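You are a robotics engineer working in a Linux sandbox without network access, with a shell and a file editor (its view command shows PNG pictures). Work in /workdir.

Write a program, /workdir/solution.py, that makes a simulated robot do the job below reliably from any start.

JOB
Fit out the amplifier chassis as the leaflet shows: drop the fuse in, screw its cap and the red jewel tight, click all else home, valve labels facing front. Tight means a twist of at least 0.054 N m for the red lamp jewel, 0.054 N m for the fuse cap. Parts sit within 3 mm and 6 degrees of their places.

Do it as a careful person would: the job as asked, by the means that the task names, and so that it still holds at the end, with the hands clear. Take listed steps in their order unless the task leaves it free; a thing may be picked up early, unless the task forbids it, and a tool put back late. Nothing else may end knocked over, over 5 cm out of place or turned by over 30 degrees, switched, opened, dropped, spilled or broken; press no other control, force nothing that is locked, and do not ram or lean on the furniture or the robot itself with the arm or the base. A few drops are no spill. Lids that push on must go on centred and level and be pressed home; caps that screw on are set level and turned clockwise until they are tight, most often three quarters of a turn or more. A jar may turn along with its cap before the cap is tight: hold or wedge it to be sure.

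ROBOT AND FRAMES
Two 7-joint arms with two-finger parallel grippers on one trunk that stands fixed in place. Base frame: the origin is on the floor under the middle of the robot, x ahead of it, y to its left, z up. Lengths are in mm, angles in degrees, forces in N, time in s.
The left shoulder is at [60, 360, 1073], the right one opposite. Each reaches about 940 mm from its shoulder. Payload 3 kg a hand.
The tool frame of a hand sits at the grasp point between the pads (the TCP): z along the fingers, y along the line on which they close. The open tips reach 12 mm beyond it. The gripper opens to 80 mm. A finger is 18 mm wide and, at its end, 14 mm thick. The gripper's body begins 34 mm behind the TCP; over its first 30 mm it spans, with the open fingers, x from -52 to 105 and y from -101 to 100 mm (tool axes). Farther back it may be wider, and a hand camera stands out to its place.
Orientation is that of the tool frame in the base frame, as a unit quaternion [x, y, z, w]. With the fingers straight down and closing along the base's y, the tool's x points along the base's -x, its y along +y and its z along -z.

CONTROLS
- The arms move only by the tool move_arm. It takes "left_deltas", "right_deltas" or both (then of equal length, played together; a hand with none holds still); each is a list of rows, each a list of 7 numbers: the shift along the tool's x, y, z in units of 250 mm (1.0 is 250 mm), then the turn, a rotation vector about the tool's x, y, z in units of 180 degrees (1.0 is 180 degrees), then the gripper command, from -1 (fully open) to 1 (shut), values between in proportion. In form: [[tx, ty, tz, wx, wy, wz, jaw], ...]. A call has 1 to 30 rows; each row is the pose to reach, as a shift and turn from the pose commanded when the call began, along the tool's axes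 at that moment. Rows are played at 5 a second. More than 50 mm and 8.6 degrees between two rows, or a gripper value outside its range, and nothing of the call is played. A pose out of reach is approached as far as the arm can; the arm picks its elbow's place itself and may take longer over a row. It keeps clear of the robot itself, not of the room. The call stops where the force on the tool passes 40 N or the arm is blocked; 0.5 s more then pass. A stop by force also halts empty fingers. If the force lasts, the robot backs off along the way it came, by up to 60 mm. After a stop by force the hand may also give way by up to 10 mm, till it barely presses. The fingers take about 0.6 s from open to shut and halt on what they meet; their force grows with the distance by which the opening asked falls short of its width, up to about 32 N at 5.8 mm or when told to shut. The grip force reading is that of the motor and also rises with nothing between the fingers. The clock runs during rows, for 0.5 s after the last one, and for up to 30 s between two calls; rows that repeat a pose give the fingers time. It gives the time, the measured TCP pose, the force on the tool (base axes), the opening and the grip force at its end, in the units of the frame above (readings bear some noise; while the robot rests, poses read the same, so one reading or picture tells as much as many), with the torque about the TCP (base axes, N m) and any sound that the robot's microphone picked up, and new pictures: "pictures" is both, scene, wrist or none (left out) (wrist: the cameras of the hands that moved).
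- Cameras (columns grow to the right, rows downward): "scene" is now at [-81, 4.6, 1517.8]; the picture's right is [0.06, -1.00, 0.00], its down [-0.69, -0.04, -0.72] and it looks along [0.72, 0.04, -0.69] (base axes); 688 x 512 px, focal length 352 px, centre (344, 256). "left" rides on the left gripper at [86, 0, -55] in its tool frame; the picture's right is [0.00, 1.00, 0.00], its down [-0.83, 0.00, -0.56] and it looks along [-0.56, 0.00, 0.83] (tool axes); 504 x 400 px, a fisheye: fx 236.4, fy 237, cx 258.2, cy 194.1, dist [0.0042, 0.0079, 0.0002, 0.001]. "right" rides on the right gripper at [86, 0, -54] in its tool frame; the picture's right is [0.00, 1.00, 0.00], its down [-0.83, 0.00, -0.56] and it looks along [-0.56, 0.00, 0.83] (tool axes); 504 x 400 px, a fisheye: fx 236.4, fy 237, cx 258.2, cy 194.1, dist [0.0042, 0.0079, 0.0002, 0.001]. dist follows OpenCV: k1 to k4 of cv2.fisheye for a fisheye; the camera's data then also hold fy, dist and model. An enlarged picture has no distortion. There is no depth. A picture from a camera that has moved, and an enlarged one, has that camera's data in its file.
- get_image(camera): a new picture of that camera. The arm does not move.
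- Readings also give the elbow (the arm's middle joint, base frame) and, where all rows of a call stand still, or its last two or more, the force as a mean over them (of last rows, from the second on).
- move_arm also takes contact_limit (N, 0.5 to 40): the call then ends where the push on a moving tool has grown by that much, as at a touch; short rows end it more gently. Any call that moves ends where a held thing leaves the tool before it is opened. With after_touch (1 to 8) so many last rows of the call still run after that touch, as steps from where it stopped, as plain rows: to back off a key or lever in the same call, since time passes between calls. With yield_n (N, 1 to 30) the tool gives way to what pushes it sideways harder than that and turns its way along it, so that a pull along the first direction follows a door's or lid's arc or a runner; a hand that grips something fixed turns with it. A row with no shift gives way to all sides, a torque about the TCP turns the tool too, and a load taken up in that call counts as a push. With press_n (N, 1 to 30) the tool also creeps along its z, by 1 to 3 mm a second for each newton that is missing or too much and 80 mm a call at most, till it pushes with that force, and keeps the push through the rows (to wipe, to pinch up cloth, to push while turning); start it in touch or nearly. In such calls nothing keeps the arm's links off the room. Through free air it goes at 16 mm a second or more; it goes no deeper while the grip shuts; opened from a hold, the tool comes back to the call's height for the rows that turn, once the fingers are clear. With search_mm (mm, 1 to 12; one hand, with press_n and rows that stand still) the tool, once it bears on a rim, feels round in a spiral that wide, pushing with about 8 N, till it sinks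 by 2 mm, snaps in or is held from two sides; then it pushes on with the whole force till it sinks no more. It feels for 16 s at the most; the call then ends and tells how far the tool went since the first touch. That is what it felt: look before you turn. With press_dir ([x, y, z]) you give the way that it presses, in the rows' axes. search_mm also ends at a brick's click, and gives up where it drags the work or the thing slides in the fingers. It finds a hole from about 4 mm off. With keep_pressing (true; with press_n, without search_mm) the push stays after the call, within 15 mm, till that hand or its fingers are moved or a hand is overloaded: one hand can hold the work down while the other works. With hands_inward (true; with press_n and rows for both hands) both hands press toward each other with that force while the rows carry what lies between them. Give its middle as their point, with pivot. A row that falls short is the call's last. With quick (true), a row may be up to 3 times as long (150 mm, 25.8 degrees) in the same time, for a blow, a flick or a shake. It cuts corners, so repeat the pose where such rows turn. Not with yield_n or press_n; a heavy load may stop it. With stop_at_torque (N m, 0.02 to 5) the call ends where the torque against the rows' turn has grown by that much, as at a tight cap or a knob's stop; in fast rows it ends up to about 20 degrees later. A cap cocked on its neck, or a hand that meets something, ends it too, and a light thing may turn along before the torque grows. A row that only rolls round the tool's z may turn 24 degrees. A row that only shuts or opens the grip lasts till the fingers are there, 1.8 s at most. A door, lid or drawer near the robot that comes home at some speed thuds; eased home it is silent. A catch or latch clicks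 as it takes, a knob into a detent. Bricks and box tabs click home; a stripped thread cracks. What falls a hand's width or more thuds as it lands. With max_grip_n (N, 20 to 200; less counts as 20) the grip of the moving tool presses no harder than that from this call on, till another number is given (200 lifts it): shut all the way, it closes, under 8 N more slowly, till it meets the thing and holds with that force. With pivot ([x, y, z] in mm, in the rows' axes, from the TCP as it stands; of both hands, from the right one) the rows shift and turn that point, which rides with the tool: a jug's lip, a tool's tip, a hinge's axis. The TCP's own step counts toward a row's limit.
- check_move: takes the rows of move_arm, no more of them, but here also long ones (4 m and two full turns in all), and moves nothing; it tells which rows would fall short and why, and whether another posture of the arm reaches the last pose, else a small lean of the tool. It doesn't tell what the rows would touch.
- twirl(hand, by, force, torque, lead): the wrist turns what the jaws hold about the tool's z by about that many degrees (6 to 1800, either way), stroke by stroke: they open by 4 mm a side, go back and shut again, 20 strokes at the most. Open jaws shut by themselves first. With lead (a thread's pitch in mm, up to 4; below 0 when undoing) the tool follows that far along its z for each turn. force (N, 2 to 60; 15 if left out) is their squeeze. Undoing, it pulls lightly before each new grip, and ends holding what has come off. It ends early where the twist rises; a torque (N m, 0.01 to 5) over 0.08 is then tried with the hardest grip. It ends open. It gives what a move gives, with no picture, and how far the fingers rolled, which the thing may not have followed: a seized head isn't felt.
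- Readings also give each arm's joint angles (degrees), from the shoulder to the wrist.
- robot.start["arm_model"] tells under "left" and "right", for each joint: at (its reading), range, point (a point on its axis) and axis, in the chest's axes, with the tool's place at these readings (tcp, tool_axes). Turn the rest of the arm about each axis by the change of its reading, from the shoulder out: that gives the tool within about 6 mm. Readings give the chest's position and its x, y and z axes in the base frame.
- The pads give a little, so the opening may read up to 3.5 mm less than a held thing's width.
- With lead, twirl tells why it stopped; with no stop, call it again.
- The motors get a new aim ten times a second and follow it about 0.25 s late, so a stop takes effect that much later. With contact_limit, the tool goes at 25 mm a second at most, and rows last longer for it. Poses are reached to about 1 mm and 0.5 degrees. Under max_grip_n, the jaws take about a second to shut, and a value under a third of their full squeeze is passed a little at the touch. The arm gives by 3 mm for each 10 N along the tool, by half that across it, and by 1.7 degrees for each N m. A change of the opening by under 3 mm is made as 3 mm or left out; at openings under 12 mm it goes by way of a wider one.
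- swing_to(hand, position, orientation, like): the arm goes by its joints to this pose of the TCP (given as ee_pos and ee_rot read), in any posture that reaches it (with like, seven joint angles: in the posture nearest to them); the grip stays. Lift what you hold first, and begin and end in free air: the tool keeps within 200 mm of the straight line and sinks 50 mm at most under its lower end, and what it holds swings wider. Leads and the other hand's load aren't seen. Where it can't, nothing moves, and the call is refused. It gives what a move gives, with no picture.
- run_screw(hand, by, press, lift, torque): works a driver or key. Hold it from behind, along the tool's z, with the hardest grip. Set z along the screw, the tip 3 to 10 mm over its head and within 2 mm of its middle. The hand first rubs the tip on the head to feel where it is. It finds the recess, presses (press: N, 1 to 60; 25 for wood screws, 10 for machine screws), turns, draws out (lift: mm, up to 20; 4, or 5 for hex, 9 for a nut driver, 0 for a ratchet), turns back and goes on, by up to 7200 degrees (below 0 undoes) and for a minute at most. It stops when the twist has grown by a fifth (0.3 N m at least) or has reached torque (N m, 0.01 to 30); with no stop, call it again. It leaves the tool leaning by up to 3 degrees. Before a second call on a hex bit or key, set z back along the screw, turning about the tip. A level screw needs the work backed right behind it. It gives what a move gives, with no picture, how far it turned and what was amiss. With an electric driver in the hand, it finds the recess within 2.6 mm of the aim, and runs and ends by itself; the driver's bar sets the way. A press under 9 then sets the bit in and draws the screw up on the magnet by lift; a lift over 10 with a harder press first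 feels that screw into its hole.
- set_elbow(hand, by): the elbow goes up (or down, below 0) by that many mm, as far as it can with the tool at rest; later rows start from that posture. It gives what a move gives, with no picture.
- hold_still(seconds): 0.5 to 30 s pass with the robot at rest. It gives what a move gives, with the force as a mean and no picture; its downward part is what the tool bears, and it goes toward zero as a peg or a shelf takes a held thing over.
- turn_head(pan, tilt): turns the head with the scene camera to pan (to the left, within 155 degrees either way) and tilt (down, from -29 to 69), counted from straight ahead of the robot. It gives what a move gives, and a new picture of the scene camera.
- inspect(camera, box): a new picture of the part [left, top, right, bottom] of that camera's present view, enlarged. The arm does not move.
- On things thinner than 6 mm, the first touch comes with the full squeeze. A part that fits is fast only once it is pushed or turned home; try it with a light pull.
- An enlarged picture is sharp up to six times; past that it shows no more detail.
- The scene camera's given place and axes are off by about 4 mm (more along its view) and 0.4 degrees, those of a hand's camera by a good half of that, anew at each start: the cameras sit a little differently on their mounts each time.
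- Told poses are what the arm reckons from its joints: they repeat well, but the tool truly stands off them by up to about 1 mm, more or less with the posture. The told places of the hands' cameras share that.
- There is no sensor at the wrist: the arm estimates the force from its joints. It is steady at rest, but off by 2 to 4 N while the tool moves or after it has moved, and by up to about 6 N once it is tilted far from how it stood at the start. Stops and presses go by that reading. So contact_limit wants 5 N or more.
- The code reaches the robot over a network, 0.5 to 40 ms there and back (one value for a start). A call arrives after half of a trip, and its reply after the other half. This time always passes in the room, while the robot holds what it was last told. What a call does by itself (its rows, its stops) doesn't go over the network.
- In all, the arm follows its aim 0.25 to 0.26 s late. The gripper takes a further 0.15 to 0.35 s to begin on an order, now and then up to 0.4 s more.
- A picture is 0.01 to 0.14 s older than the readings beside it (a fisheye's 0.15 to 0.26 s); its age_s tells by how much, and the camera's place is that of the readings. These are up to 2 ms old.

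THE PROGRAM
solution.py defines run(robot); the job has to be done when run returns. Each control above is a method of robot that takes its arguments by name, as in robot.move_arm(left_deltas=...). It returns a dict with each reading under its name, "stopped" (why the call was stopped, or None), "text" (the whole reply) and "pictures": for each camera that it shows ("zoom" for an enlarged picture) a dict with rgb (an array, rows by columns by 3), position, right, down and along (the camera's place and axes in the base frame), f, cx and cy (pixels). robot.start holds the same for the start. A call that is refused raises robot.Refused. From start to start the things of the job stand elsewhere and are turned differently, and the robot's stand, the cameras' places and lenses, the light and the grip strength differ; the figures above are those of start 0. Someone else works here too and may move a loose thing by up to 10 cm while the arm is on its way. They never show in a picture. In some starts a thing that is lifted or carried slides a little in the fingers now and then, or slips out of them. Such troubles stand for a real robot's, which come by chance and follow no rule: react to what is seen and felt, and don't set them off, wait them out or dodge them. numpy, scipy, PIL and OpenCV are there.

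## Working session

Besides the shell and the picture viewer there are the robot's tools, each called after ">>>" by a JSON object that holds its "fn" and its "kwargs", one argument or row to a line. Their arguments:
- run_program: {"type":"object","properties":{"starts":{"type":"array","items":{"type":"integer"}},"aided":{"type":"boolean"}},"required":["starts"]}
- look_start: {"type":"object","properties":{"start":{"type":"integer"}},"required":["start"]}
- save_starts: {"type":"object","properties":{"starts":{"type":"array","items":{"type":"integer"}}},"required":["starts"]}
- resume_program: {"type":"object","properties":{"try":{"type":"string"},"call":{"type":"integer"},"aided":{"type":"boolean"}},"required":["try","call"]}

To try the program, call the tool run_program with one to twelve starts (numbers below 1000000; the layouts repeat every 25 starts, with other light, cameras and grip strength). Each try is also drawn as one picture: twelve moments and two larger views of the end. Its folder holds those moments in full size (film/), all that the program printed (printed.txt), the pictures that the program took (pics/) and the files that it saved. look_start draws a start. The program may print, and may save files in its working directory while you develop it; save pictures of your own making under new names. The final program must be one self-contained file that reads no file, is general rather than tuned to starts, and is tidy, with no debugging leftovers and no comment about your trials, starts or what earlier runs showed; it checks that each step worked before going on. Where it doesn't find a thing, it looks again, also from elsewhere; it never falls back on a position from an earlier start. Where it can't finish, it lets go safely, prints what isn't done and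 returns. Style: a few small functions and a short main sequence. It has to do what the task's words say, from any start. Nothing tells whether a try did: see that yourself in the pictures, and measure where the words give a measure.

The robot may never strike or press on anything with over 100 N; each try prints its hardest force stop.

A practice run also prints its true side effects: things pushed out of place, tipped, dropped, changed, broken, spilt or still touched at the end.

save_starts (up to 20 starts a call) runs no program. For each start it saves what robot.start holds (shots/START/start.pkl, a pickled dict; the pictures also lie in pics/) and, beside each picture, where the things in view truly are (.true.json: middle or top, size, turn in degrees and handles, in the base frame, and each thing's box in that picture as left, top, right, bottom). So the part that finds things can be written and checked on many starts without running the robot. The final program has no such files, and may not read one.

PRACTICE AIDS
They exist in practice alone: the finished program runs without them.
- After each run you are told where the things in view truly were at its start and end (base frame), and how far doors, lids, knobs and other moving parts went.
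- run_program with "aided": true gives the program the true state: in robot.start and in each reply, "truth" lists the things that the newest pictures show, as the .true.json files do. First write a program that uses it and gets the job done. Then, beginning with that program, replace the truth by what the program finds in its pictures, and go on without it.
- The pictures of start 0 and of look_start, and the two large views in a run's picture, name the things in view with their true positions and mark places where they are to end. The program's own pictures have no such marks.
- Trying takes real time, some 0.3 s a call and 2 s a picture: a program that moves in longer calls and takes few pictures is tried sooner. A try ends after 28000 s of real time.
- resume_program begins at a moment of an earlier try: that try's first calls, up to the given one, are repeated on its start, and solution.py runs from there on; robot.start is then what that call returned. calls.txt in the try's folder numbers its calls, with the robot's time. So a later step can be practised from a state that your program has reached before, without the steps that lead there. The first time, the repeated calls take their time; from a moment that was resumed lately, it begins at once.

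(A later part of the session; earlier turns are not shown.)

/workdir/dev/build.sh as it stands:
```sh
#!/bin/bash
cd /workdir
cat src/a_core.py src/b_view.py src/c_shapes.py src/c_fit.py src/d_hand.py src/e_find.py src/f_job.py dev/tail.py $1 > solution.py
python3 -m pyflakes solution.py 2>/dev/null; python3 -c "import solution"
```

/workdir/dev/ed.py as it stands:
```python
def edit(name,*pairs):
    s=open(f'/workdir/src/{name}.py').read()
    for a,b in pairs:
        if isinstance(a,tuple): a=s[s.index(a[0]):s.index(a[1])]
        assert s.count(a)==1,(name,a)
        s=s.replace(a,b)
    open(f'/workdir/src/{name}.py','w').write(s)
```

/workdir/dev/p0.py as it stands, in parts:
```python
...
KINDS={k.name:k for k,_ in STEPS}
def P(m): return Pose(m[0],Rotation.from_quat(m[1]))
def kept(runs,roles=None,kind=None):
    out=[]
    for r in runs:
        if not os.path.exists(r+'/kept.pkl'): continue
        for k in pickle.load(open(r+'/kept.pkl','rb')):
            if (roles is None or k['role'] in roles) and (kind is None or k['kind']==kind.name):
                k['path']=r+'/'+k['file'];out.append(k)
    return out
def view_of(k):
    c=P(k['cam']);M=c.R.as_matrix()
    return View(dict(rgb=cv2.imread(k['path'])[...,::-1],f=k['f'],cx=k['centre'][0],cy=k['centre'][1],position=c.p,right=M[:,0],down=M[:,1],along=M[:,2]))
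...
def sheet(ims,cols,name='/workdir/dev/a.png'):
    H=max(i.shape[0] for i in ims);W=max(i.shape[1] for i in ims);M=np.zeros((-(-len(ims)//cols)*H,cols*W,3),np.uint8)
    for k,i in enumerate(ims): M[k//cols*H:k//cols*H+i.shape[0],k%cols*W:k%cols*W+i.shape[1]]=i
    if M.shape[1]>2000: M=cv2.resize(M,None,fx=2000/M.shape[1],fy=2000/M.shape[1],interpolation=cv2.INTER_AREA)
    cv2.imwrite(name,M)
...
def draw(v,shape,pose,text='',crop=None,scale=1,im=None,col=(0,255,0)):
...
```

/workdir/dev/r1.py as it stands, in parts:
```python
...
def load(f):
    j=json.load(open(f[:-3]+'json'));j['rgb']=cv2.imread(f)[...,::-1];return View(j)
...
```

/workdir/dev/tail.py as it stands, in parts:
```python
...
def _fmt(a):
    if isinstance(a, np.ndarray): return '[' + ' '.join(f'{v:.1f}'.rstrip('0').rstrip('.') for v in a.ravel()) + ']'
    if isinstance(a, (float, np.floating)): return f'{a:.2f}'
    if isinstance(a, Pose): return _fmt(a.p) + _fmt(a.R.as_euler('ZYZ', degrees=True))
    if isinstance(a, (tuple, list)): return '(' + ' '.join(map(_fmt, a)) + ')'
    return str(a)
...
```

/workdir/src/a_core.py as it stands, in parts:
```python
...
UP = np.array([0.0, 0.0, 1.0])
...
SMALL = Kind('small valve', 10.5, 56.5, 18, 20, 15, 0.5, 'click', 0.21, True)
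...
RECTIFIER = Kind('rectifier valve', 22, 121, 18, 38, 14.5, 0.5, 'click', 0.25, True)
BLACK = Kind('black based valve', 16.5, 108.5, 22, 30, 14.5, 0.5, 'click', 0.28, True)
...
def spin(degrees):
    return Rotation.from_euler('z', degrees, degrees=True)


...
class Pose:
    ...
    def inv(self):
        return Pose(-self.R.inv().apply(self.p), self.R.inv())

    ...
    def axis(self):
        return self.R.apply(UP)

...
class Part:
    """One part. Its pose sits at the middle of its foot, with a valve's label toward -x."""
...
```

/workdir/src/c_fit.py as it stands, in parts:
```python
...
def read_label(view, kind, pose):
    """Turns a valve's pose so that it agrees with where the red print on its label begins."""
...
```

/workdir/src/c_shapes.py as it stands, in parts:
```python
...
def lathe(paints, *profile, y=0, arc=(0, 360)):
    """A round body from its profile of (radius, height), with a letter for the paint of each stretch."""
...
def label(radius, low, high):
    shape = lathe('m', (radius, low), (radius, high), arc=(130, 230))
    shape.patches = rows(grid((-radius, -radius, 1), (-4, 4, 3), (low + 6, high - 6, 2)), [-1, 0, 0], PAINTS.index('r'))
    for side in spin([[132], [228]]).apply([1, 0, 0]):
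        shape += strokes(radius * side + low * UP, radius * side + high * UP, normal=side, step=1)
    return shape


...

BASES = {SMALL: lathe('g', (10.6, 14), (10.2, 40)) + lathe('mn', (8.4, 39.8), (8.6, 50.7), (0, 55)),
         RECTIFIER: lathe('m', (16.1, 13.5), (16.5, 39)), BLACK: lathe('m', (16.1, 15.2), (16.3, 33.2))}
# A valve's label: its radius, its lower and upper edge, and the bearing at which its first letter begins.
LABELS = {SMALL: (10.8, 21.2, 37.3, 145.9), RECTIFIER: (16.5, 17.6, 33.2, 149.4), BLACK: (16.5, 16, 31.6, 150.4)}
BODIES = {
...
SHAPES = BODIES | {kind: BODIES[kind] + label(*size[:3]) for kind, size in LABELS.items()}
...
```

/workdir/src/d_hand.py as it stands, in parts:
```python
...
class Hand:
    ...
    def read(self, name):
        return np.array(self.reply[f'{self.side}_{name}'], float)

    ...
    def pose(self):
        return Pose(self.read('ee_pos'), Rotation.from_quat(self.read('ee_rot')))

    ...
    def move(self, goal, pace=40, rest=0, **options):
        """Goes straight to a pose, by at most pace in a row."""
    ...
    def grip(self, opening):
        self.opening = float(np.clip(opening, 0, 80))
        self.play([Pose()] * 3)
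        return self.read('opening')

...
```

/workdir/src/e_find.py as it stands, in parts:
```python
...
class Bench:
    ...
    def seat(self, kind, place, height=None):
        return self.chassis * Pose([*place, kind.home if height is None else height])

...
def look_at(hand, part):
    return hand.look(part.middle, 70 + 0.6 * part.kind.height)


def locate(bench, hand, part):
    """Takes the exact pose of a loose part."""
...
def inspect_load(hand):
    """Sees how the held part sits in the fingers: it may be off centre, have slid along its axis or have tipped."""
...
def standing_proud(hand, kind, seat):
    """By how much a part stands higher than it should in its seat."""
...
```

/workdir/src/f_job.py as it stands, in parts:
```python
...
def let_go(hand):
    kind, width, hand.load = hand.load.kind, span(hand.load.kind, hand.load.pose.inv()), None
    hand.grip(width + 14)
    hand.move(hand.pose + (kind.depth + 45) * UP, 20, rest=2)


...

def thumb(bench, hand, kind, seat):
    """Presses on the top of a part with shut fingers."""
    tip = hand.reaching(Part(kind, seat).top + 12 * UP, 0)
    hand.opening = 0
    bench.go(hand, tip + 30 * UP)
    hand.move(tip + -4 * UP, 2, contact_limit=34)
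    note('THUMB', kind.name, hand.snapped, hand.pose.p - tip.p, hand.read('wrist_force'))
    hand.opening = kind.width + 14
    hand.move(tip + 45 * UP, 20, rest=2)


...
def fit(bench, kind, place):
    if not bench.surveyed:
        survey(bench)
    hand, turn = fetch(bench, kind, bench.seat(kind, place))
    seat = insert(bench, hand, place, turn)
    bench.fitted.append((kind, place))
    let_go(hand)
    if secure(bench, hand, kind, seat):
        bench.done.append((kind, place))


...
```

View /workdir/dev/a.png

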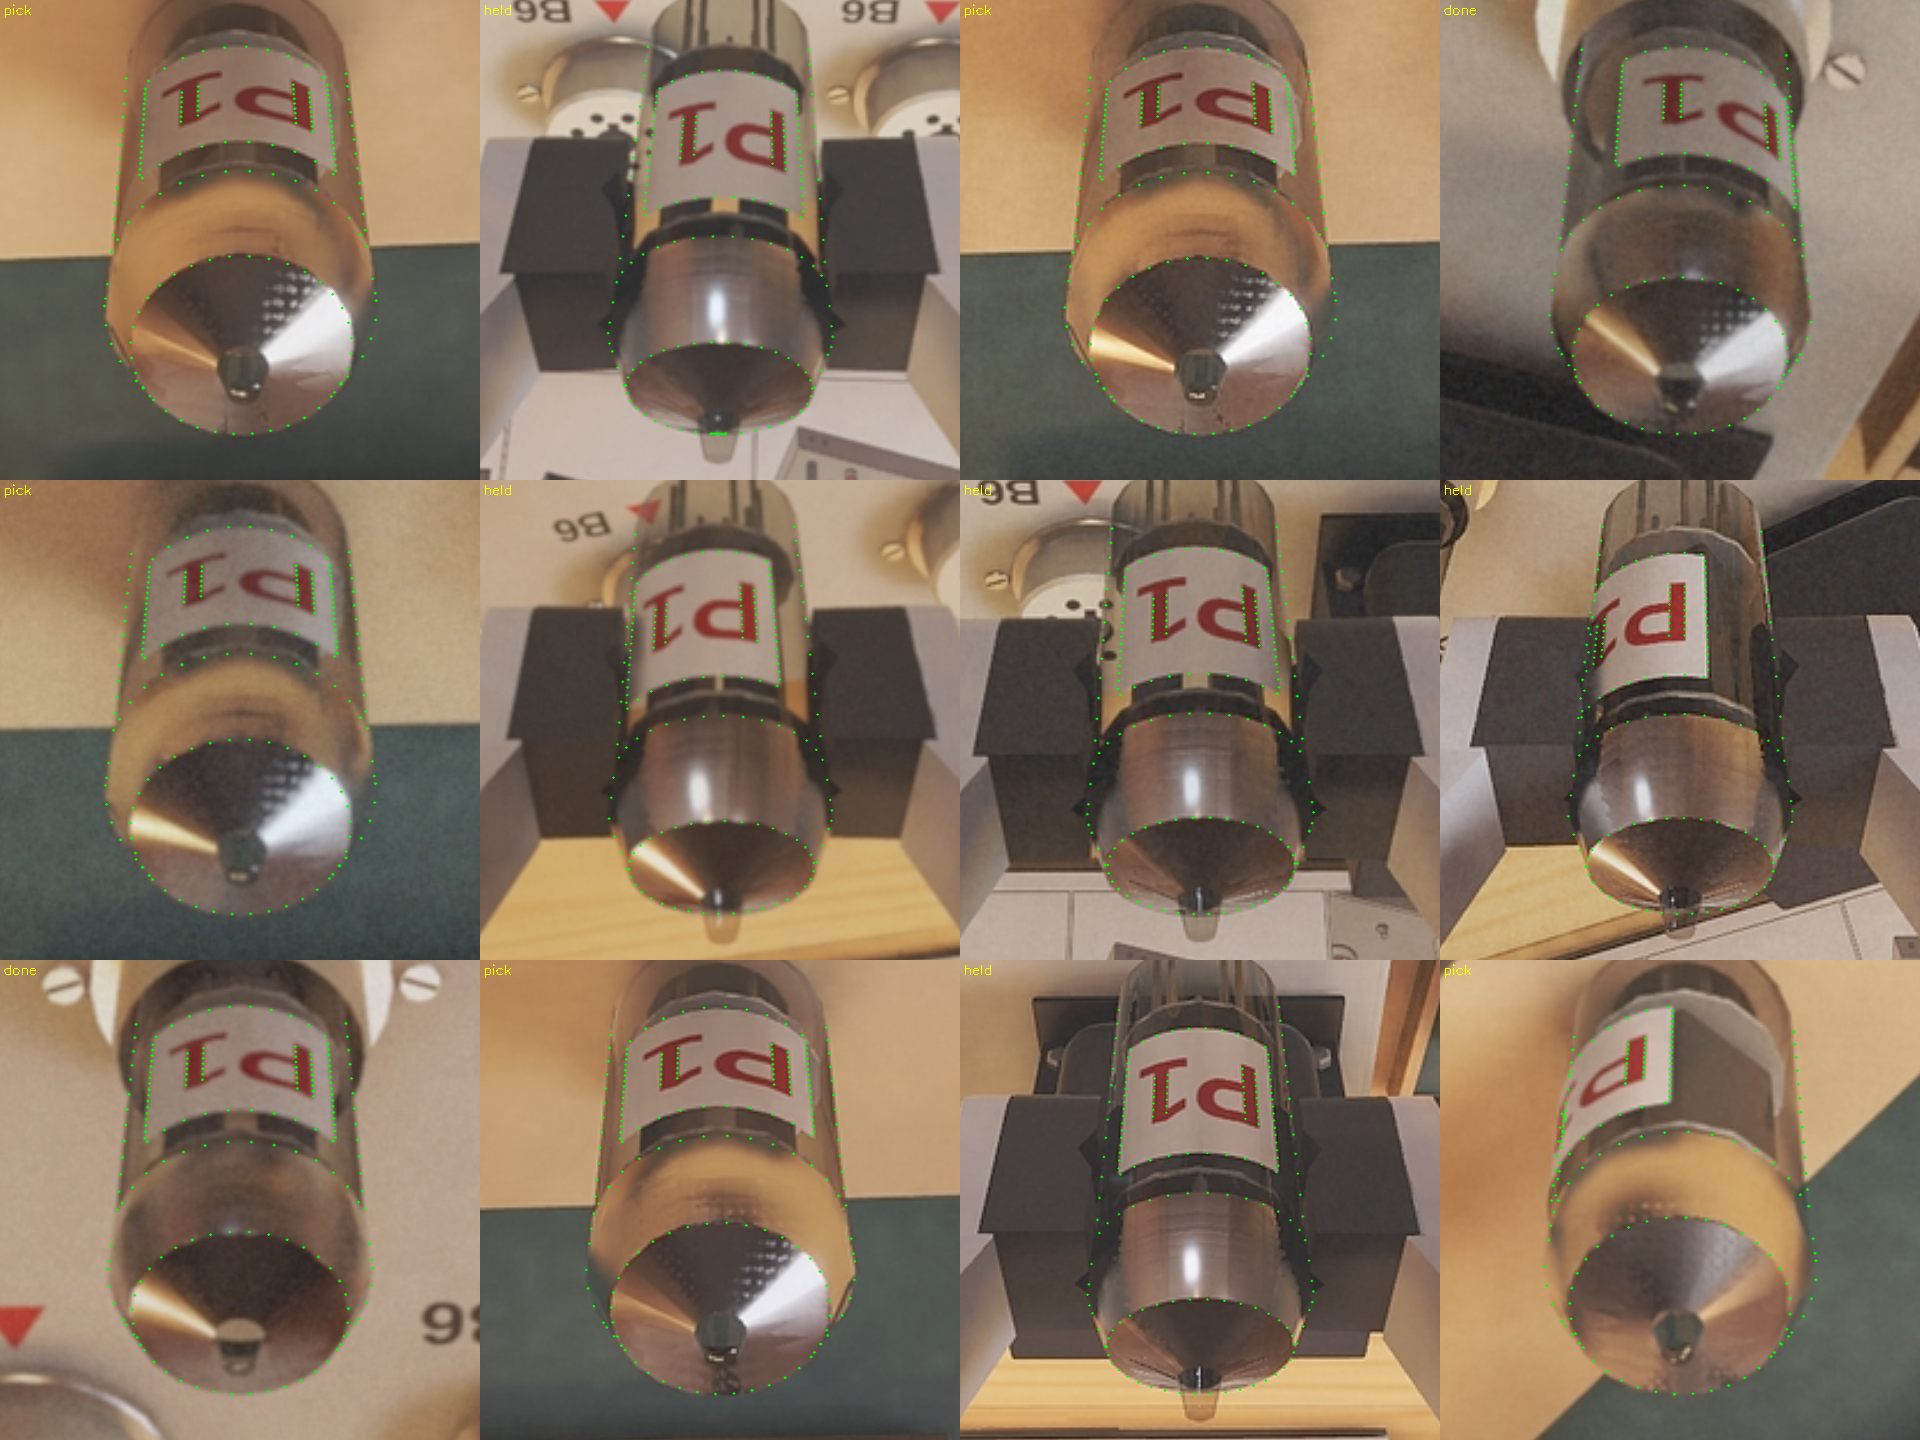

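```bash
cd /workdir; cp -r src old/src_v6; python3 - <<'E'
exec(open('dev/ed.py').read())
edit('c_shapes',("BASES = {SMALL: lathe('g', (10.6, 14), (10.2, 40)) + lathe('mn', (8.4, 39.8), (8.6, 50.7), (0, 55)),",
"BASES = {SMALL: lathe('gmmn', (10.4, 14), (10.5, 42.4), (10.5, 46.4), (8.4, 51), (0, 54.6)),"),
("SMALL: (10.8, 21.2, 37.3, 145.9)","SMALL: (10.7, 22.2, 38.3, 145)"),("[[132], [228]]","[[133], [227]]"))
E
cat dev/fake.py; cat > dev/v6.py <<'E'
exec(open('/workdir/dev/fake.py').read())
import sys
from collections import defaultdict
runs=sorted(glob.glob('runs/040_start*')+glob.glob('runs/039_start*')+glob.glob('runs/037_start*')+glob.glob('runs/038_start*'))
NOTES=[]
def note(*a): NOTES.append(a)
def keep(*a,**k): pass
def error(p): return None
class H: pass
class B: absent=[]
for kind in [KINDS[a] for a in sys.argv[1:]]:
  R=defaultdict(list)
  for k in kept(runs,['pick','held','done'],kind):
    v=view_of(k);g=P(k['guess']);h=H();h.pose=P(k['tool']);h.look=lambda *a:v
    c=[t for t in k['truth'] if t['name']==kind.name]
    if not c: continue
    t=min(c,key=lambda t:np.linalg.norm(t['centre']-Part(kind,g).middle))
    if np.linalg.norm(t['centre']-Part(kind,g).middle)>20: continue
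    if k['role']=='pick':
        p=Part(kind,g)
        try: locate(B,h,p)
        except Trouble: pass
        s=NOTES[-1][2];s2=0
    elif k['role']=='held':
        h.load=Part(kind,h.pose.inv()*g);inspect_load(h);p=Part(kind,h.pose*h.load.pose);s,s2=NOTES[-1][2:4]
    else:
        z=standing_proud(h,kind,g);p=Part(kind,g+z*UP);s=NOTES[-1][2];s2=0
    e=[*(p.middle-t['centre']),p.pose.yaw-t['yaw']-90,s,s2/s,np.degrees(np.arccos(min(p.pose.axis[2],1)))-t['tilt']]
    R[k['role']].append(e)
    if (abs(e[3])>2 and k['role']!='done') or max(map(abs,e[:3]))>1.9 or abs(e[6])>2: print(k['path'],np.round(e,2).tolist())
  for r,E in R.items():
    E=np.array(E);print(kind.name,r,len(E),'mean',E.mean(0).round(2).tolist(),'sd',E.std(0).round(2).tolist(),'min score',E[:,4].min().round(2),'max tipped',E[:,5].max().round(2))
E
OMP_NUM_THREADS=1 python3 dev/v6.py "small valve"
```

```text
exec(open('/workdir/dev/p0.py').read())
for f in ('d_hand','e_find','f_job'): exec(open(f'/workdir/src/{f}.py').read())
TRUTH=[[]];QUIET=[False]
src=open('/workdir/dev/tail.py').read()
exec(src[src.index('def _fmt'):src.index('_calls = [0]')]);exec(src[src.index('def error'):src.index('_look = Head')])
def note(*a):
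    if not QUIET[0]: print(*map(_fmt,a))
def keep(*a,**k): pass
def fake_bench():
    b=Bench.__new__(Bench);b.head=Head(None);b.hands=[]
    for side in('left','right'):
        h=Hand.__new__(Hand);h.side=side;h.load=None;b.hands.append(h)
    b.left,b.right=b.hands;b.chassis=b.home=b.tray=None;b.loose,b.fitted,b.done,b.absent=[],[],[],[]
    return b
runs/037_start13/k0366_held.png [0.38, 0.16, -0.05, 2.08, 0.35, 1.04, 0.01]
runs/037_start7/k0386_held.png [-0.04, 0.83, -0.45, 2.07, 0.38, 0.99, -0.99]
runs/037_start8/k0343_held.png [-0.21, 1.1, 0.15, 2.65, 0.39, 1.0, -0.74]
runs/039_start0/k0445_held.png [0.34, -0.23, 0.25, 2.9, 0.38, 1.03, 0.11]
runs/039_start0/k0489_pick.png [-0.18, 0.64, 0.25, 3.35, 0.51, 0.0, 0.0]
runs/039_start31/k0352_held.png [-0.01, 0.2, -0.54, 2.37, 0.38, 1.0, -0.64]
runs/039_start6/k0356_held.png [0.17, 0.01, -0.15, 2.21, 0.37, 1.03, 0.11]
runs/039_start6/k0408_held.png [0.56, -0.14, -0.05, 2.09, 0.49, 1.02, 0.12]
runs/040_start23/k0460_done.png [-0.44, 0.4, 2.05, -1.21, 0.6, 0.0, -1.0]
runs/040_start23/k0500_held.png [5.26, -0.85, -0.3, -8.43, 0.2, 1.39, -1.8]
runs/040_start3/k0406_pick.png [0.78, -0.03, 0.25, 2.24, 0.4, 0.0, 0.0]
runs/040_start3/k0419_held.png [0.97, -0.15, -0.05, 2.54, 0.5, 1.06, 0.16]
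runs/040_start31/k0382_held.png [0.18, 0.68, -0.35, 2.58, 0.38, 1.0, 0.12]
runs/040_start31/k0413_held.png [0.3, 0.18, -0.05, 2.96, 0.51, 1.02, 0.36]
runs/040_start9/k0377_done.png [-0.36, 1.75, 2.05, -2.57, 0.57, 0.0, -1.0]
runs/040_start9/k0394_held.png [0.74, 1.94, 0.25, 1.15, 0.47, 1.08, 0.12]
small valve pick 78 mean [-0.14, 0.32, 0.25, 0.88, 0.53, 0.0, 0.0] sd [0.49, 0.58, 0.0, 0.73, 0.05, 0.0, 0.0] min score 0.4 max tipped 0.0
small valve held 82 mean [0.11, 0.3, -0.05, 0.63, 0.44, 1.03, 0.08] sd [0.8, 0.63, 0.42, 1.38, 0.07, 0.05, 0.44] min score 0.2 max tipped 1.39
small valve done 77 mean [-0.48, 0.32, 0.79, -0.06, 0.57, 0.0, -0.23] sd [0.52, 0.55, 0.44, 1.68, 0.06, 0.0, 0.42] min score 0.43 max tipped 0.0
```

```bash
cd /workdir; sed -i 's/SMALL: (10.7, 22.2, 38.3, 145)/SMALL: (10.7, 22.2, 38.3, 145.8)/' src/c_shapes.py; (OMP_NUM_THREADS=1 python3 dev/v6.py "rectifier valve" "black based valve" "screening can" "small valve" > /tmp/o1 &  OMP_NUM_THREADS=1 python3 dev/v6.py "cartridge fuse" "fuse cap" "red lamp jewel" "amplifier knob" "blue smoothing capacitor" > /tmp/o2; wait); grep -v "_done.png" /tmp/o1 | cut -c1-200;  grep -v "_done.png" /tmp/o2 | cut -c1-200 | grep -v runs/ 
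```

```text
runs/039_start6/k0661_pick.png [0.8, -0.17, 0.5, -2.07, 0.39, 0.0, 0.0]
runs/040_start23/k0773_pick.png [0.81, -0.19, 0.5, -2.36, 0.36, 0.0, 0.0]
runs/040_start3/k0691_held.png [1.89, -0.07, -2.19, -0.64, 0.3, 1.02, -0.59]
rectifier valve pick 27 mean [0.59, 0.18, 0.5, -0.66, 0.36, 0.0, 0.0] sd [0.38, 0.59, 0.0, 0.67, 0.02, 0.0, 0.0] min score 0.28 max tipped 0.0
rectifier valve held 26 mean [0.57, 0.17, -0.61, -0.19, 0.37, 1.05, -0.32] sd [0.5, 0.69, 0.7, 0.71, 0.05, 0.06, 0.65] min score 0.28 max tipped 1.31
rectifier valve done 26 mean [-1.34, 0.34, 1.91, -0.6, 0.34, 0.0, -1.23] sd [0.57, 0.92, 1.89, 0.64, 0.06, 0.0, 0.42] min score 0.15 max tipped 0.0
runs/040_start23/k0831_pick.png [0.1, 0.43, 0.25, -2.7, 0.4, 0.0, 0.0]
black based valve pick 53 mean [-0.28, 0.3, 0.25, -0.27, 0.39, 0.0, 0.0] sd [0.41, 0.54, 0.0, 0.75, 0.04, 0.0, 0.0] min score 0.32 max tipped 0.0
black based valve held 51 mean [-0.47, 0.37, 0.2, 0.07, 0.49, 1.04, -0.04] sd [0.4, 0.54, 0.47, 0.42, 0.03, 0.04, 0.45] min score 0.41 max tipped 1.21
black based valve done 52 mean [-1.21, 0.68, 2.02, 0.38, 0.49, 0.0, -1.06] sd [0.61, 0.64, 0.75, 0.56, 0.03, 0.0, 0.5] min score 0.42 max tipped 0.0
runs/037_start11/k0454_held.png [1.42, 0.82, 0.5, 2.19, 0.42, 1.01, 0.08]
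runs/037_start11/k0486_held.png [0.28, -0.65, -0.5, 3.63, 0.48, 1.17, 0.12]
runs/037_start11/k0500_pick.png [0.39, 0.14, 0.5, 3.54, 0.49, 0.0, 0.0]
runs/037_start11/k0510_held.png [0.3, 0.61, 0.3, 4.42, 0.48, 1.06, 0.16]
runs/037_start8/k0411_pick.png [-0.08, 1.27, 0.0, 4.0, 0.44, 0.0, 0.0]
runs/037_start8/k0440_pick.png [-0.26, 1.17, 0.0, 4.0, 0.44, 0.0, 0.0]
runs/037_start8/k0452_held.png [-0.67, 1.3, -0.4, 3.68, 0.44, 1.09, 0.25]
runs/037_start8/k0468_pick.png [-0.66, 0.57, 0.0, 4.0, 0.46, 0.0, 0.0]
runs/039_start12/k0449_held.png [0.28, 0.45, 0.6, -2.54, 0.48, 1.01, 0.16]
runs/039_start12/k0495_pick.png [0.04, 0.83, -0.5, -79.57, 0.52, 0.0, 0.0]
runs/039_start12/k0522_pick.png [0.22, 0.33, -0.5, 10.43, 0.55, 0.0, 0.0]
runs/039_start12/k0554_pick.png [0.29, 0.07, -0.5, 10.43, 0.56, 0.0, 0.0]
runs/039_start12/k0973_pick.png [0.46, -0.22, -0.5, -8.0, 0.42, 0.0, -0.0]
runs/039_start24/k0523_pick.png [0.28, 0.24, 0.5, 47.22, 0.47, 0.0, 0.0]
runs/039_start24/k0534_held.png [-0.35, 0.38, 0.2, 47.67, 0.45, 1.11, -0.68]
runs/039_start37/k0447_held.png [-0.62, 0.11, 0.7, -2.43, 0.46, 1.04, 0.0]
runs/039_start37/k0493_pick.png [-0.19, 0.56, -0.5, -71.43, 0.53, 0.0, -0.0]
runs/039_start37/k0525_pick.png [-0.37, 0.43, -0.5, -170.57, 0.53, 0.0, 0.0]
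runs/039_start37/k0891_pick.png [3.93, -1.83, 0.0, -26.0, 0.25, 0.0, -180.0]
runs/039_start37/k0915_pick.png [3.73, -1.63, 0.0, -26.0, 0.27, 0.0, -180.0]
runs/039_start6/k0484_pick.png [1.09, 1.26, -0.5, -143.0, 0.45, 0.0, 0.0]
runs/039_start6/k0512_pick.png [0.59, 0.45, -0.5, -364.36, 0.38, 0.0, 0.0]
runs/039_start6/k0536_pick.png [1.03, 0.5, -0.5, -364.36, 0.42, 0.0, 0.0]
runs/039_start6/k0550_held.png [0.12, -0.13, -1.33, 50.4, 0.53, 1.05, -0.66]
runs/039_start6/k0565_pick.png [-0.06, -0.16, 0.0, 51.0, 0.4, 0.0, 0.0]
runs/039_start6/k0577_held.png [-0.27, -0.67, 0.6, 49.77, 0.44, 1.09, 0.03]
runs/040_start12/k0461_held.png [0.81, 0.71, -0.1, -2.54, 0.43, 1.08, 0.26]
runs/040_start12/k0486_held.png [0.23, 0.18, 0.6, -2.32, 0.49, 1.02, 0.2]
runs/040_start12/k0504_pick.png [0.24, 0.11, -0.5, -98.0, 0.53, 0.0, 0.0]
runs/040_start12/k0524_pick.png [0.18, -0.27, -0.5, -184.36, 0.4, 0.0, 0.0]
runs/040_start12/k0534_held.png [-0.6, -0.46, -0.08, 100.95, 0.48, 1.08, 0.14]
runs/040_start12/k0549_pick.png [-0.02, 0.1, 0.0, 101.0, 0.4, 0.0, 0.0]
runs/040_start12/k0563_held.png [-0.37, -0.04, 0.7, 101.43, 0.5, 1.01, 0.39]
runs/040_start14/k0490_pick.png [-1.69, -1.21, 0.5, 31.53, 0.47, 0.0, 0.0]
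runs/040_start14/k0500_held.png [-1.36, -1.31, 0.6, 32.53, 0.42, 1.05, 0.11]
runs/040_start15/k0458_pick.png [-0.24, -0.1, 0.0, -4.0, 0.45, 0.0, 0.0]
runs/040_start15/k0469_held.png [-0.1, 0.47, -0.5, -4.11, 0.47, 1.04, 0.16]
runs/040_start15/k0484_pick.png [0.18, 0.7, 0.0, -4.0, 0.4, 0.0, 0.0]
runs/040_start15/k0497_held.png [0.08, 1.05, 0.39, -3.01, 0.52, 1.03, -0.49]
runs/040_start15/k0513_pick.png [-0.92, 0.4, 0.0, -4.0, 0.46, 0.0, 0.0]
runs/040_start15/k0524_held.png [-0.67, 0.84, 0.1, -3.65, 0.45, 1.04, 0.1]
runs/040_start19/k0429_held.png [0.21, -0.0, 0.4, 2.34, 0.42, 1.09, 0.23]
runs/040_start20/k0534_held.png [-0.38, 0.67, -0.21, 2.02, 0.51, 1.11, -0.79]
runs/040_start20/k0551_pick.png [-0.76, 0.24, 0.5, 65.98, 0.46, 0.0, 0.0]
runs/040_start20/k0562_held.png [-0.04, -0.46, 0.3, 66.98, 0.41, 1.1, 0.49]
runs/040_start20/k0649_held.png [-0.68, 1.14, 0.2, 2.03, 0.52, 1.1, 0.16]
runs/040_start20/k0678_held.png [-2.23, -0.62, 1.0, 1.87, 0.39, 1.27, 0.16]
runs/040_start21/k0519_pick.png [0.79, -0.05, 0.0, -4.0, 0.5, 0.0, 0.0]
runs/040_start21/k0530_held.png [1.69, -0.43, -0.4, -4.01, 0.5, 1.1, 0.05]
runs/040_start21/k0543_pick.png [0.47, 0.65, 0.5, 27.28, 0.45, 0.0, 0.0]
runs/040_start21/k0550_held.png [-0.46, 1.05, -0.1, 27.28, 0.49, 1.05, 0.11]
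runs/040_start21/k0566_pick.png [1.04, 0.0, 0.0, -4.0, 0.52, 0.0, 0.0]
runs/040_start21/k0576_held.png [1.38, -0.42, -1.1, -3.85, 0.51, 1.07, 0.26]
runs/040_start21/k0593_pick.png [0.87, 1.05, 0.5, -3.72, 0.44, 0.0, 0.0]
runs/040_start21/k0606_held.png [0.49, 0.59, -0.3, -5.06, 0.47, 1.07, 0.23]
runs/040_start21/k0623_pick.png [0.04, -0.4, 0.0, -4.0, 0.42, 0.0, 0.0]
runs/040_start21/k0634_held.png [0.28, -0.63, 0.1, -4.74, 0.49, 1.1, 0.32]
runs/040_start21/k0651_pick.png [0.12, 0.4, 0.5, -4.72, 0.44, 0.0, 0.0]
runs/040_start21/k0664_held.png [-0.4, 1.1, 0.4, -5.72, 0.55, 1.01, 0.0]
runs/040_start22/k0457_held.png [-0.16, 0.43, -0.5, -2.69, 0.47, 1.03, 0.36]
runs/040_start23/k0555_held.png [0.0, 0.91, -0.6, 3.87, 0.53, 1.08, 0.11]
runs/040_start23/k0567_pick.png [0.26, -0.2, 0.5, -44.21, 0.45, 0.0, 0.0]
runs/040_start23/k0576_held.png [0.06, -0.5, 0.8, -45.21, 0.51, 1.05, 0.0]
runs/040_start3/k0447_held.png [0.77, 0.22, 0.8, 2.2, 0.48, 1.0, 0.34]
runs/040_start3/k0471_held.png [0.26, -0.13, -0.0, 2.79, 0.47, 1.0, 0.38]
runs/040_start3/k0495_held.png [0.96, -0.33, 0.2, 2.31, 0.49, 1.14, 0.12]
runs/040_start3/k0511_pick.png [0.04, 0.4, 0.5, 2.55, 0.46, 0.0, 0.0]
runs/040_start3/k0551_pick.png [-0.18, -0.41, 0.5, 6.0, 0.45, 0.0, 0.0]
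runs/040_start3/k0562_held.png [0.19, -0.31, 0.6, 6.31, 0.52, 1.02, 0.41]
runs/040_start31/k0490_pick.png [-0.22, -0.45, -0.5, -143.0, 0.42, 0.0, 0.0]
runs/040_start31/k0533_held.png [-0.7, 0.63, -1.17, -34.3, 0.49, 1.07, 0.24]
runs/040_start31/k0549_pick.png [0.39, 0.76, 0.0, -34.0, 0.46, 0.0, 0.0]
runs/040_start31/k0563_held.png [0.07, 0.83, 0.2, -34.28, 0.49, 1.07, 0.47]
runs/040_start37/k0445_held.png [0.63, 1.48, -0.2, -2.89, 0.47, 1.01, 0.34]
runs/040_start37/k0475_held.png [-0.68, 0.8, 0.1, -2.62, 0.52, 1.03, -0.57]
runs/040_start37/k0493_pick.png [-0.31, 0.47, -0.5, -83.96, 0.51, 0.0, -0.0]
runs/040_start37/k0513_pick.png [-0.88, -0.86, -0.5, -357.72, 0.41, 0.0, -0.0]
runs/040_start37/k0526_held.png [-0.6, 0.09, 0.08, 75.09, 0.48, 1.13, -0.91]
runs/040_start37/k0540_pick.png [-0.22, 0.66, 0.0, 75.0, 0.38, 0.0, 0.0]
runs/040_start37/k0554_held.png [-0.09, 1.11, -0.1, 75.69, 0.45, 1.05, 0.13]
runs/040_start9/k0439_pick.png [2.01, 1.22, 0.0, -1.0, 0.5, 0.0, 0.0]
runs/040_start9/k0452_held.png [1.33, 1.41, 0.89, -4.6, 0.49, 1.13, 0.54]
runs/040_start9/k0479_held.png [2.63, 1.3, -0.71, 0.28, 0.49, 1.0, 1.67]
screening can pick 115 mean [0.23, 0.16, 0.04, -15.4, 0.45, 0.0, -3.13] sd [0.81, 0.59, 0.28, 67.9, 0.04, 0.0, 23.53] min score 0.25 max tipped 0.0
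screening can held 102 mean [0.07, 0.34, 0.19, 5.05, 0.47, 1.08, 0.11] sd [0.71, 0.61, 0.49, 21.61, 0.04, 0.06, 0.37] min score 0.35 max tipped 1.27
screening can done 75 mean [-0.2, 0.31, 0.3, -3.14, 0.46, 0.0, 0.0] sd [0.46, 0.57, 0.43, 21.65, 0.02, 0.0, 0.0] min score 0.4 max tipped 0.0
runs/039_start0/k0445_held.png [0.34, -0.23, 0.25, 2.15, 0.38, 1.03, 0.11]
runs/039_start0/k0489_pick.png [-0.18, 0.64, 0.25, 2.35, 0.51, 0.0, 0.0]
runs/040_start23/k0476_held.png [0.59, -0.24, 0.65, -2.17, 0.44, 1.02, 0.1]
runs/040_start23/k0500_held.png [5.26, -0.85, -0.3, -9.18, 0.2, 1.39, -1.8]
runs/040_start9/k0394_held.png [0.74, 1.94, 0.25, 0.4, 0.47, 1.08, 0.12]
small valve pick 78 mean [-0.14, 0.32, 0.25, 0.08, 0.53, 0.0, 0.0] sd [0.49, 0.58, 0.0, 0.73, 0.05, 0.0, 0.0] min score 0.4 max tipped 0.0
small valve held 82 mean [0.11, 0.3, -0.05, -0.15, 0.44, 1.03, 0.08] sd [0.8, 0.63, 0.42, 1.37, 0.07, 0.05, 0.44] min score 0.2 max tipped 1.39
small valve done 77 mean [-0.48, 0.32, 0.79, -0.06, 0.57, 0.0, -0.23] sd [0.52, 0.55, 0.44, 1.68, 0.06, 0.0, 0.42] min score 0.43 max tipped 0.0
cartridge fuse pick 26 mean [0.35, 0.02, 0.0, -0.15, 0.5, 0.0, 0.0] sd [0.63, 0.57, 0.0, 1.85, 0.01, 0.0, 0.0] min score 0.48 max tipped 0.0
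cartridge fuse held 26 mean [0.38, 0.14, 0.08, -0.53, 0.52, 1.18, 0.07] sd [0.69, 0.63, 0.48, 12.91, 0.02, 0.03, 0.34] min score 0.47 max tipped 1.24
cartridge fuse done 26 mean [0.21, 0.18, -0.07, -0.74, 0.42, 0.0, 0.0] sd [0.6, 0.65, 0.43, 13.22, 0.01, 0.0, 0.0] min score 0.39 max tipped 0.0
fuse cap pick 26 mean [-0.13, 0.27, 0.0, -0.12, 0.69, 0.0, 0.0] sd [0.51, 0.56, 0.0, 1.87, 0.03, 0.0, 0.0] min score 0.63 max tipped 0.0
fuse cap held 26 mean [-0.01, 0.36, 0.08, -0.78, 0.53, 1.09, 0.15] sd [0.62, 0.52, 0.34, 3.91, 0.04, 0.08, 0.25] min score 0.48 max tipped 1.33
fuse cap done 52 mean [0.05, 0.25, 0.53, -2.64, 0.56, 0.0, 0.0] sd [0.55, 0.55, 0.38, 4.69, 0.05, 0.0, 0.0] min score 0.44 max tipped 0.0
red lamp jewel pick 26 mean [0.34, 0.51, -0.25, 0.12, 0.4, 0.0, 0.0] sd [0.56, 0.62, 0.0, 1.72, 0.03, 0.0, 0.0] min score 0.36 max tipped 0.0
red lamp jewel held 26 mean [0.3, 0.12, -0.54, 0.09, 0.36, 1.08, 0.01] sd [0.65, 0.57, 0.45, 1.86, 0.02, 0.06, 0.35] min score 0.32 max tipped 1.19
red lamp jewel done 52 mean [0.3, 0.33, -0.18, 0.43, 0.43, 0.0, 0.0] sd [0.57, 0.52, 0.38, 6.51, 0.02, 0.0, 0.0] min score 0.38 max tipped 0.0
amplifier knob pick 56 mean [0.27, 0.39, 0.54, -21.05, 0.64, 0.0, 0.0] sd [0.61, 0.65, 0.13, 56.37, 0.06, 0.0, 0.0] min score 0.48 max tipped 0.0
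amplifier knob held 56 mean [0.24, 0.33, -0.08, -27.55, 0.41, 1.15, 0.16] sd [0.6, 0.65, 0.43, 69.52, 0.04, 0.08, 0.31] min score 0.33 max tipped 1.33
amplifier knob done 52 mean [-0.23, 0.34, -0.2, -21.26, 0.53, 0.0, 0.0] sd [0.56, 0.64, 0.26, 52.73, 0.04, 0.0, 0.0] min score 0.44 max tipped 0.0
blue smoothing capacitor pick 53 mean [-0.03, 0.2, 0.75, -0.23, 0.7, 0.0, 0.0] sd [0.68, 0.65, 0.0, 2.01, 0.04, 0.0, 0.0] min score 0.61 max tipped 0.0
blue smoothing capacitor held 52 mean [0.09, 0.12, 0.38, -0.19, 0.54, 1.13, 0.22] sd [0.77, 0.53, 0.41, 2.07, 0.06, 0.08, 0.19] min score 0.44 max tipped 1.35
blue smoothing capacitor done 52 mean [-0.57, 0.1, 0.18, 4.15, 0.49, 0.0, -0.08] sd [0.62, 0.6, 0.48, 18.4, 0.06, 0.0, 0.27] min score 0.31 max tipped 0.0
```

```bash
cd /workdir; sed -n 500,512p runs/040_start23/calls.txt | cut -c1-200; cat > dev/v7.py <<'E'

def dev_run(robot):
    bench = Bench(robot); hand = bench.left
    hand.opening = 0
    def say(tag):
        r = robot.get_image(camera='left')
        print(tag, _fmt(hand.pose), hand.read('wrist_force'), hand.read('wrist_torque'), hand.read('opening'), [(t['centre'], t['yaw'], t['tilt']) for t in r['truth'] if t['name'] == 'small valve' and abs(t['centre'][1] - 275) < 10])
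    say('start')
    hand.move(hand.pose + hand.read('wrist_force') * 0.25 * UP, rest=2); say('relaxed')
    for k in range(4):
        p = hand.pose
        hand.move(Pose(p.p, spin(-3) * p.R), rest=3); say('turned')
    hand.grip(35); say('open')
    hand.grip(0); say('shut')
    for k in range(5):
        hand.move(hand.pose + 4 * UP, 2, rest=2); say('lift')
E
dev/build.sh dev/v7.py
```

```text
500 861.1 s inspect
501 861.2 s inspect
502 863.1 s move_arm
503 864.3 s move_arm
504 865.4 s move_arm
505 866.5 s move_arm
506 868.0 s move_arm
507 874.9 s move_arm
508 876.8 s move_arm
509 878.5 s move_arm
510 878.6 s inspect
511 880.6 s move_arm
512 881.9 s move_arm
```

>>> {"fn": "resume_program", "kwargs": {
  "try": "040_start23",
  "call": 507,
  "aided": true
}}

```text
start 23: the program ran to its end; ended at 894 s after 29 calls; force stops 0; side effects: kit chassis was pushed out of place; kit small is still touched; picture: runs/041_start23/film.png
truly, at the start (base frame, mm): small valve middle [747.0, 573.0, 776.0], turned -93.0 degrees; small valve middle [743.0, 511.0, 776.0], turned -93.0 degrees; small valve middle [739.0, 449.0, 776.0], turned -93.0 degrees; black based valve middle [831.0, 567.0, 802.0], turned -93.0 degrees; black based valve middle [828.0, 506.0, 802.0], turned -93.0 degrees; rectifier valve middle [824.0, 444.0, 808.0], turned -93.0 degrees; screening can middle [813.0, -116.0, 776.0], turned -89.0 degrees; screening can middle [814.0, -180.0, 776.0], turned -89.0 degrees; screening can middle [815.0, -244.0, 776.0], turned -89.0 degrees; blue smoothing capacitor middle [881.0, -139.0, 777.0], turned -89.0 degrees; blue smoothing capacitor middle [882.0, -219.0, 777.0], turned -89.0 degrees; amplifier knob middle [720.0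, -114.0, 754.0], turned -89.0 degrees; amplifier knob middle [766.0, -159.0, 754.0], turned -89.0 degrees; red lamp jewel middle [718.0, -186.0, 758.0], turned -89.0 degrees; fuse cap middle [767.0, -211.0, 758.0], turned -89.0 degrees; chassis parts tray middle [806.0, -180.0, 749.0], turned -89.0 degrees
truly, at the end (base frame, mm): small valve middle [747.0, 573.0, 776.0], turned -93.0 degrees; small valve middle [724.0, 275.0, 844.0], turned -96.0 degrees; small valve middle [725.0, 210.0, 824.0], turned -89.0 degrees; black based valve middle [831.0, 567.0, 802.0], turned -93.0 degrees; black based valve middle [828.0, 506.0, 802.0], turned -93.0 degrees; rectifier valve middle [824.0, 444.0, 808.0], turned -93.0 degrees; screening can middle [813.0, -116.0, 776.0], turned -89.0 degrees; screening can middle [814.0, -180.0, 776.0], turned -89.0 degrees; screening can middle [815.0, -244.0, 776.0], turned -89.0 degrees; blue smoothing capacitor middle [881.0, -139.0, 777.0], turned -89.0 degrees; blue smoothing capacitor middle [882.0, -219.0, 777.0], turned -89.0 degrees; amplifier knob middle [664.0, 240.0, 806.0], turned -105.0 degrees; amplifier knob middle [664.0, 307.0, 806.0], turned -89.0 degrees; red lamp jewel middle [662.0, 87.0, 810.0], turned -89.0 degrees; fuse cap middle [669.0, 4.0, 819.0], turned -84.0 degrees; amplifier chassis middle [736.0, 172.0, 803.0], turned -90.0 degrees
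start [725.6 275.2 831.9][4 169.6 -0.2] [-4.3  2.   4.5] [-0.29  0.01 -0.21] 21.0 [([724.0, 275.0, 824.0], -84.0, 0)]
relaxed [725.6 275.2 832][4 169.5 -0.2] [-4.2  1.8  2.4] [-0.29 -0.01 -0.2 ] 21.0 [([724.0, 275.0, 824.0], -84.0, 0)]
turned [725.7 275.1 832][1.3 169.7 0] [-2.9  1.2 -1.7] [-0.14  0.17 -0.15] 21.0 [([725.0, 275.0, 824.0], -87.0, 0)]
turned [725.5 275 832.1][-2.2 169.3 -0.3] [-1.2 -0.9 -2.4] [-0.11  0.26 -0.14] 21.0 [([724.0, 275.0, 824.0], -90.0, 0)]
turned [725.6 275 832.1][-5 169.4 -0] [-1.   0.2 -0.1] [-0.14  0.16 -0.12] 21.0 [([724.0, 275.0, 824.0], -93.0, 0)]
turned [725.7 274.9 832.1][-7.7 169.5 0.2] [-2.8  1.   0.8] [-0.06 -0.01 -0.12] 21.0 [([725.0, 275.0, 824.0], -96.0, 0)]
open [725.6 274.8 832][-7.7 169.5 0.2] [-2.5  0.9  0.6] [-0.07 -0.01 -0.12] 35.0 [([725.0, 275.0, 824.0], -96.0, 0)]
shut [726.7 275.3 832.1][-7.7 169.5 0.2] [-2.5  0.5  0.6] [-0.01 -0.12 -0.13] 21.0 [([725.0, 275.0, 824.0], -96.0, 0)]
lift [726.6 275.3 832.1][-7.7 169.5 0.2] [ 0.6  0.3 -6.7] [-0.04 -0.25 -0.13] 21.0 [([724.0, 275.0, 824.0], -96.0, 0)]
lift [726.6 275.2 840.2][-7.7 169.5 0.2] [-2.1  0.9  0.2] [-0.04  0.03 -0.04] 21.0 [([724.0, 275.0, 832.0], -96.0, 0)]
lift [726.5 275.2 843.8][-7.7 169.5 0.2] [-1.3  1.3 -1.6] [-0.13 -0.01 -0.12] 21.0 [([724.0, 275.0, 836.0], -96.0, 0)]
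lift [726.3 275.1 848.6][-7.7 169.5 0.2] [-0.9 -0.3  0. ] [ 0.03  0.05 -0.04] 21.0 [([724.0, 275.0, 841.0], -96.0, 0)]
lift [726.2 275 852.6][-7.7 169.5 0.2] [0.1 0.1 0.6] [ 0.07  0.07 -0.06] 21.0 [([724.0, 275.0, 844.0], -96.0, 0)]
```

```bash
cd /workdir; python3 - <<'E'
exec(open('dev/ed.py').read())
edit('f_job',('''def thumb(bench, hand, kind, seat):''','''def face_front(hand, seat):
    """Turns a held valve in its socket till its label faces front."""
    valve = Part(hand.load.kind, seat)
    for _ in range(3):
        view = look_at(hand, valve)
        keep(view, 'front', hand, valve)
        off = read_label(view, valve.kind, seat).yaw - seat.yaw
        note('front', off, error(Part(valve.kind, seat * Pose(R=spin(off)))))
        if abs(off) < 2.5:
            return
        hand.move(seat * Pose(R=spin(-off)) * seat.inv() * hand.pose, rest=2)


def thumb(bench, hand, kind, seat):'''),
('''    bench.fitted.append((kind, place))
    let_go(hand)
''','''    if kind.valve and hand.snapped:
        face_front(hand, seat)
    bench.fitted.append((kind, place))
    let_go(hand)
'''))
E
cat > dev/v8.py <<'E'
exec(open('/workdir/dev/fake.py').read())
runs=sorted(glob.glob('runs/040_start*')+glob.glob('runs/039_start*')+glob.glob('runs/037_start*'))
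for kind in (SMALL,RECTIFIER,BLACK):
    E=[]
    for k in kept(runs,['done'],kind):
        g=P(k['guess']);c=[t for t in k['truth'] if t['name']==kind.name]
        if not c: continue
        t=min(c,key=lambda t:np.linalg.norm(t['centre']-Part(kind,g).middle))
        E.append(read_label(view_of(k),kind,g).yaw-t['yaw']-90)
    print(kind.name,len(E),np.mean(E).round(2),np.std(E).round(2),np.min(E).round(1),np.max(E).round(1))
E
OMP_NUM_THREADS=1 python3 dev/v8.py; grep -h "found small" runs/040_start*/notes.txt | awk '{print $5}' | sort -n | tr '\n' ' '; ls dev/*.py | xargs grep -l "'cell'" 
```

```text
small valve 78 -0.25 1.33 -10.1 1.3
rectifier valve 26 0.06 0.54 -1.3 1.1
black based valve 52 0.16 0.75 -1.7 1.8
1.66 1.66 1.69 1.70 1.70 1.73 1.75 1.75 1.76 1.77 1.77 1.79 1.80 1.81 1.81 1.81 1.82 1.84 1.84 1.84 1.85 1.85 1.86 1.87 1.88 1.88 1.89 1.89 1.90 1.92 1.92 1.93 1.93 1.94 1.95 1.95 1.97 2.01 2.02 dev/s4.py
dev/s5.py
dev/tail.py
dev/u1.py
dev/u2.py
```

```bash
cd /workdir; cat > dev/v9.py <<'E'
exec(open('/workdir/dev/fake.py').read())
runs=sorted(glob.glob('runs/040_start*')+glob.glob('runs/039_start*')+glob.glob('runs/037_start*'))
ims=[]
for kind in (SMALL,):
    for k in kept(runs,['done'],kind):
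        g=P(k['guess']);c=[t for t in k['truth'] if t['name']==kind.name]
        if not c: continue
        t=min(c,key=lambda t:np.linalg.norm(t['centre']-Part(kind,g).middle))
        v=view_of(k);p=read_label(v,kind,g);e=p.yaw-t['yaw']-90
        if abs(e)>1.5:
            print(k['path'],round(e,1),g.p,p.p,t['centre'],t['yaw'],t['tilt'])
            ims.append(draw(v,SHAPES[kind],p,scale=2,crop=480,text=f'{e:.1f}'))
sheet(ims[:4],4)
E
OMP_NUM_THREADS=1 python3 dev/v9.py; cat dev/s5.py dev/u1.py | head -80
```

```text
runs/039_start31/k0413_done.png -10.1 [717.4 390.1 796. ] [717.6 391.3 796. ] [740.0, 318.0, 824.0] -91.0 0
runs/040_start12/k0388_done.png -1.8 [724.8 261.4 796. ] [725.6 261.  796. ] [725.0, 261.0, 824.0] -92.0 1
runs/040_start12/k0413_done.png -1.5 [724.5 326.2 796. ] [725.5 326.  796. ] [725.0, 326.0, 824.0] -89.0 1
runs/040_start14/k0403_done.png -1.7 [716.2 208.3 796. ] [717.  207.9 796. ] [718.0, 209.0, 824.0] -90.0 1
exec(open('/workdir/dev/s4.py').read().split("if __name__")[0])
def quarters(view,shape,pose,kind):
    pts,n=outline(view,shape,pose)
    e=(sample(view.blurred(.7*view.scale(pose.p)),view.pixels(pts[None]))[0]*np.c_[(n**2).real,(n**2).imag]).sum(1)
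    l=pose.inv().at(pts); h=kind.height
    side=l@np.cross(UP,pose.inv().at(view.pose.p))>0
    g=np.where(l[:,2]<2,0,np.where(l[:,2]>h-2,1,2+side))
    return np.array([e[g==i].mean() for i in range(4)])
def free(b,part):
    axis=part.pose.at(grid((0,0,1),(0,0,1),(0,part.kind.height,3)))
    sight=b.head.whole.pose.p-part.middle
    rays=axis[:,None]+np.arange(0,200,4)[:,None]*sight/np.linalg.norm(sight)
    l=b.home.inv().at(part.middle)
    return clearance(rays.reshape(-1,3),b.solids()[1:])>part.kind.radius*.6 and -300<l[0]<250 and abs(l[1])<560
ims=[]
for run in sorted(glob.glob('/workdir/runs/038_start*'))[:3]:
    b=setup(run); K=[k for k in kept([run],['cell']) if tuple(k['size'])==(125,165,110)]
    true=np.array([905,-119,755] if run[-2:] in('t6','31') else [562,-222,755]); found=[]; t=time.time()
    for k in K:
        v=view_of(k); c=k['centre3']; b.head.whole=v
        if c[0]<420: continue
        hits=sorted((h for turn in range(0,180,10) for h in search(v,BODIES[CAN],lay(CAN,c+CAN.radius*UP,turn),(2,3))),key=score_of,reverse=True)
        ok=[]
        for s,p in hits[:200]:
            part=Part(CAN,p)
            if abs(b.floor(CAN,part.middle)-c[2])<10 and free(b,part) and all(np.linalg.norm(q.middle-part.middle)>20 for q in ok): ok.append(part)
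            if len(ok)==5: break
        for part in ok:
            s,p=max((refine(v,BODIES[CAN],q,freedoms(CAN,q)) for q in (part.pose,lay(CAN,part.middle,heading(part.pose.axis)+180))),key=score_of); found.append((s,quarters(v,BODIES[CAN],p,CAN),Part(CAN,p),v))
    print(run,len(K),time.time()-t,b.home.p)
    for s,q,part,v in sorted(found,key=lambda f:-f[0]-np.linalg.norm(f[2].middle-true).__lt__(20))[:8]: 
        print('  %.2f '%s,(q*100).round(),part.middle,round(heading(part.pose.axis)),'TRUE'*bool(np.linalg.norm(part.middle-true)<20)); ims.append(draw(v,BODIES[CAN],part.pose,crop=240))
sheet(ims,8)
exec(open('/workdir/dev/s4.py').read().split("if __name__")[0])
import sys
for run in sys.argv[1:]:
    b=setup(run); b.loose=[]
    K=[k for k in kept([run],['cell']) if tuple(k['size'])==(125,165,110)]
    print(run,len(K),b.home.p,b.chassis.p,b.tray.p,b.tray.yaw)
    TRUTH[0]=K[0]['truth']
    views=[(k['centre3'],view_of(k)) for k in K[:8]]
    seen=[];t=time.time()
    for finder in (standing,fallen):
        new=list(sightings(b,views,finder)); seen+=new
        if finder is fallen:
            for s,p,e in sorted(new,key=score_of,reverse=True)[:8]: print(in_sight(b,p,e),'     cand',p.kind.name,round(s,2),p.middle,round(heading(p.pose.axis)))
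        QUIET[0]=finder is standing
        adopt(b,seen,1.25); QUIET[0]=False
        print(finder.__name__,time.time()-t,len(b.loose),[k.name for k in b.missing()])
    pickle.dump(([(p.kind.name,p.pose.p,p.pose.R.as_quat()) for p in b.loose]),open(run+'/loose.pkl','wb'))
```

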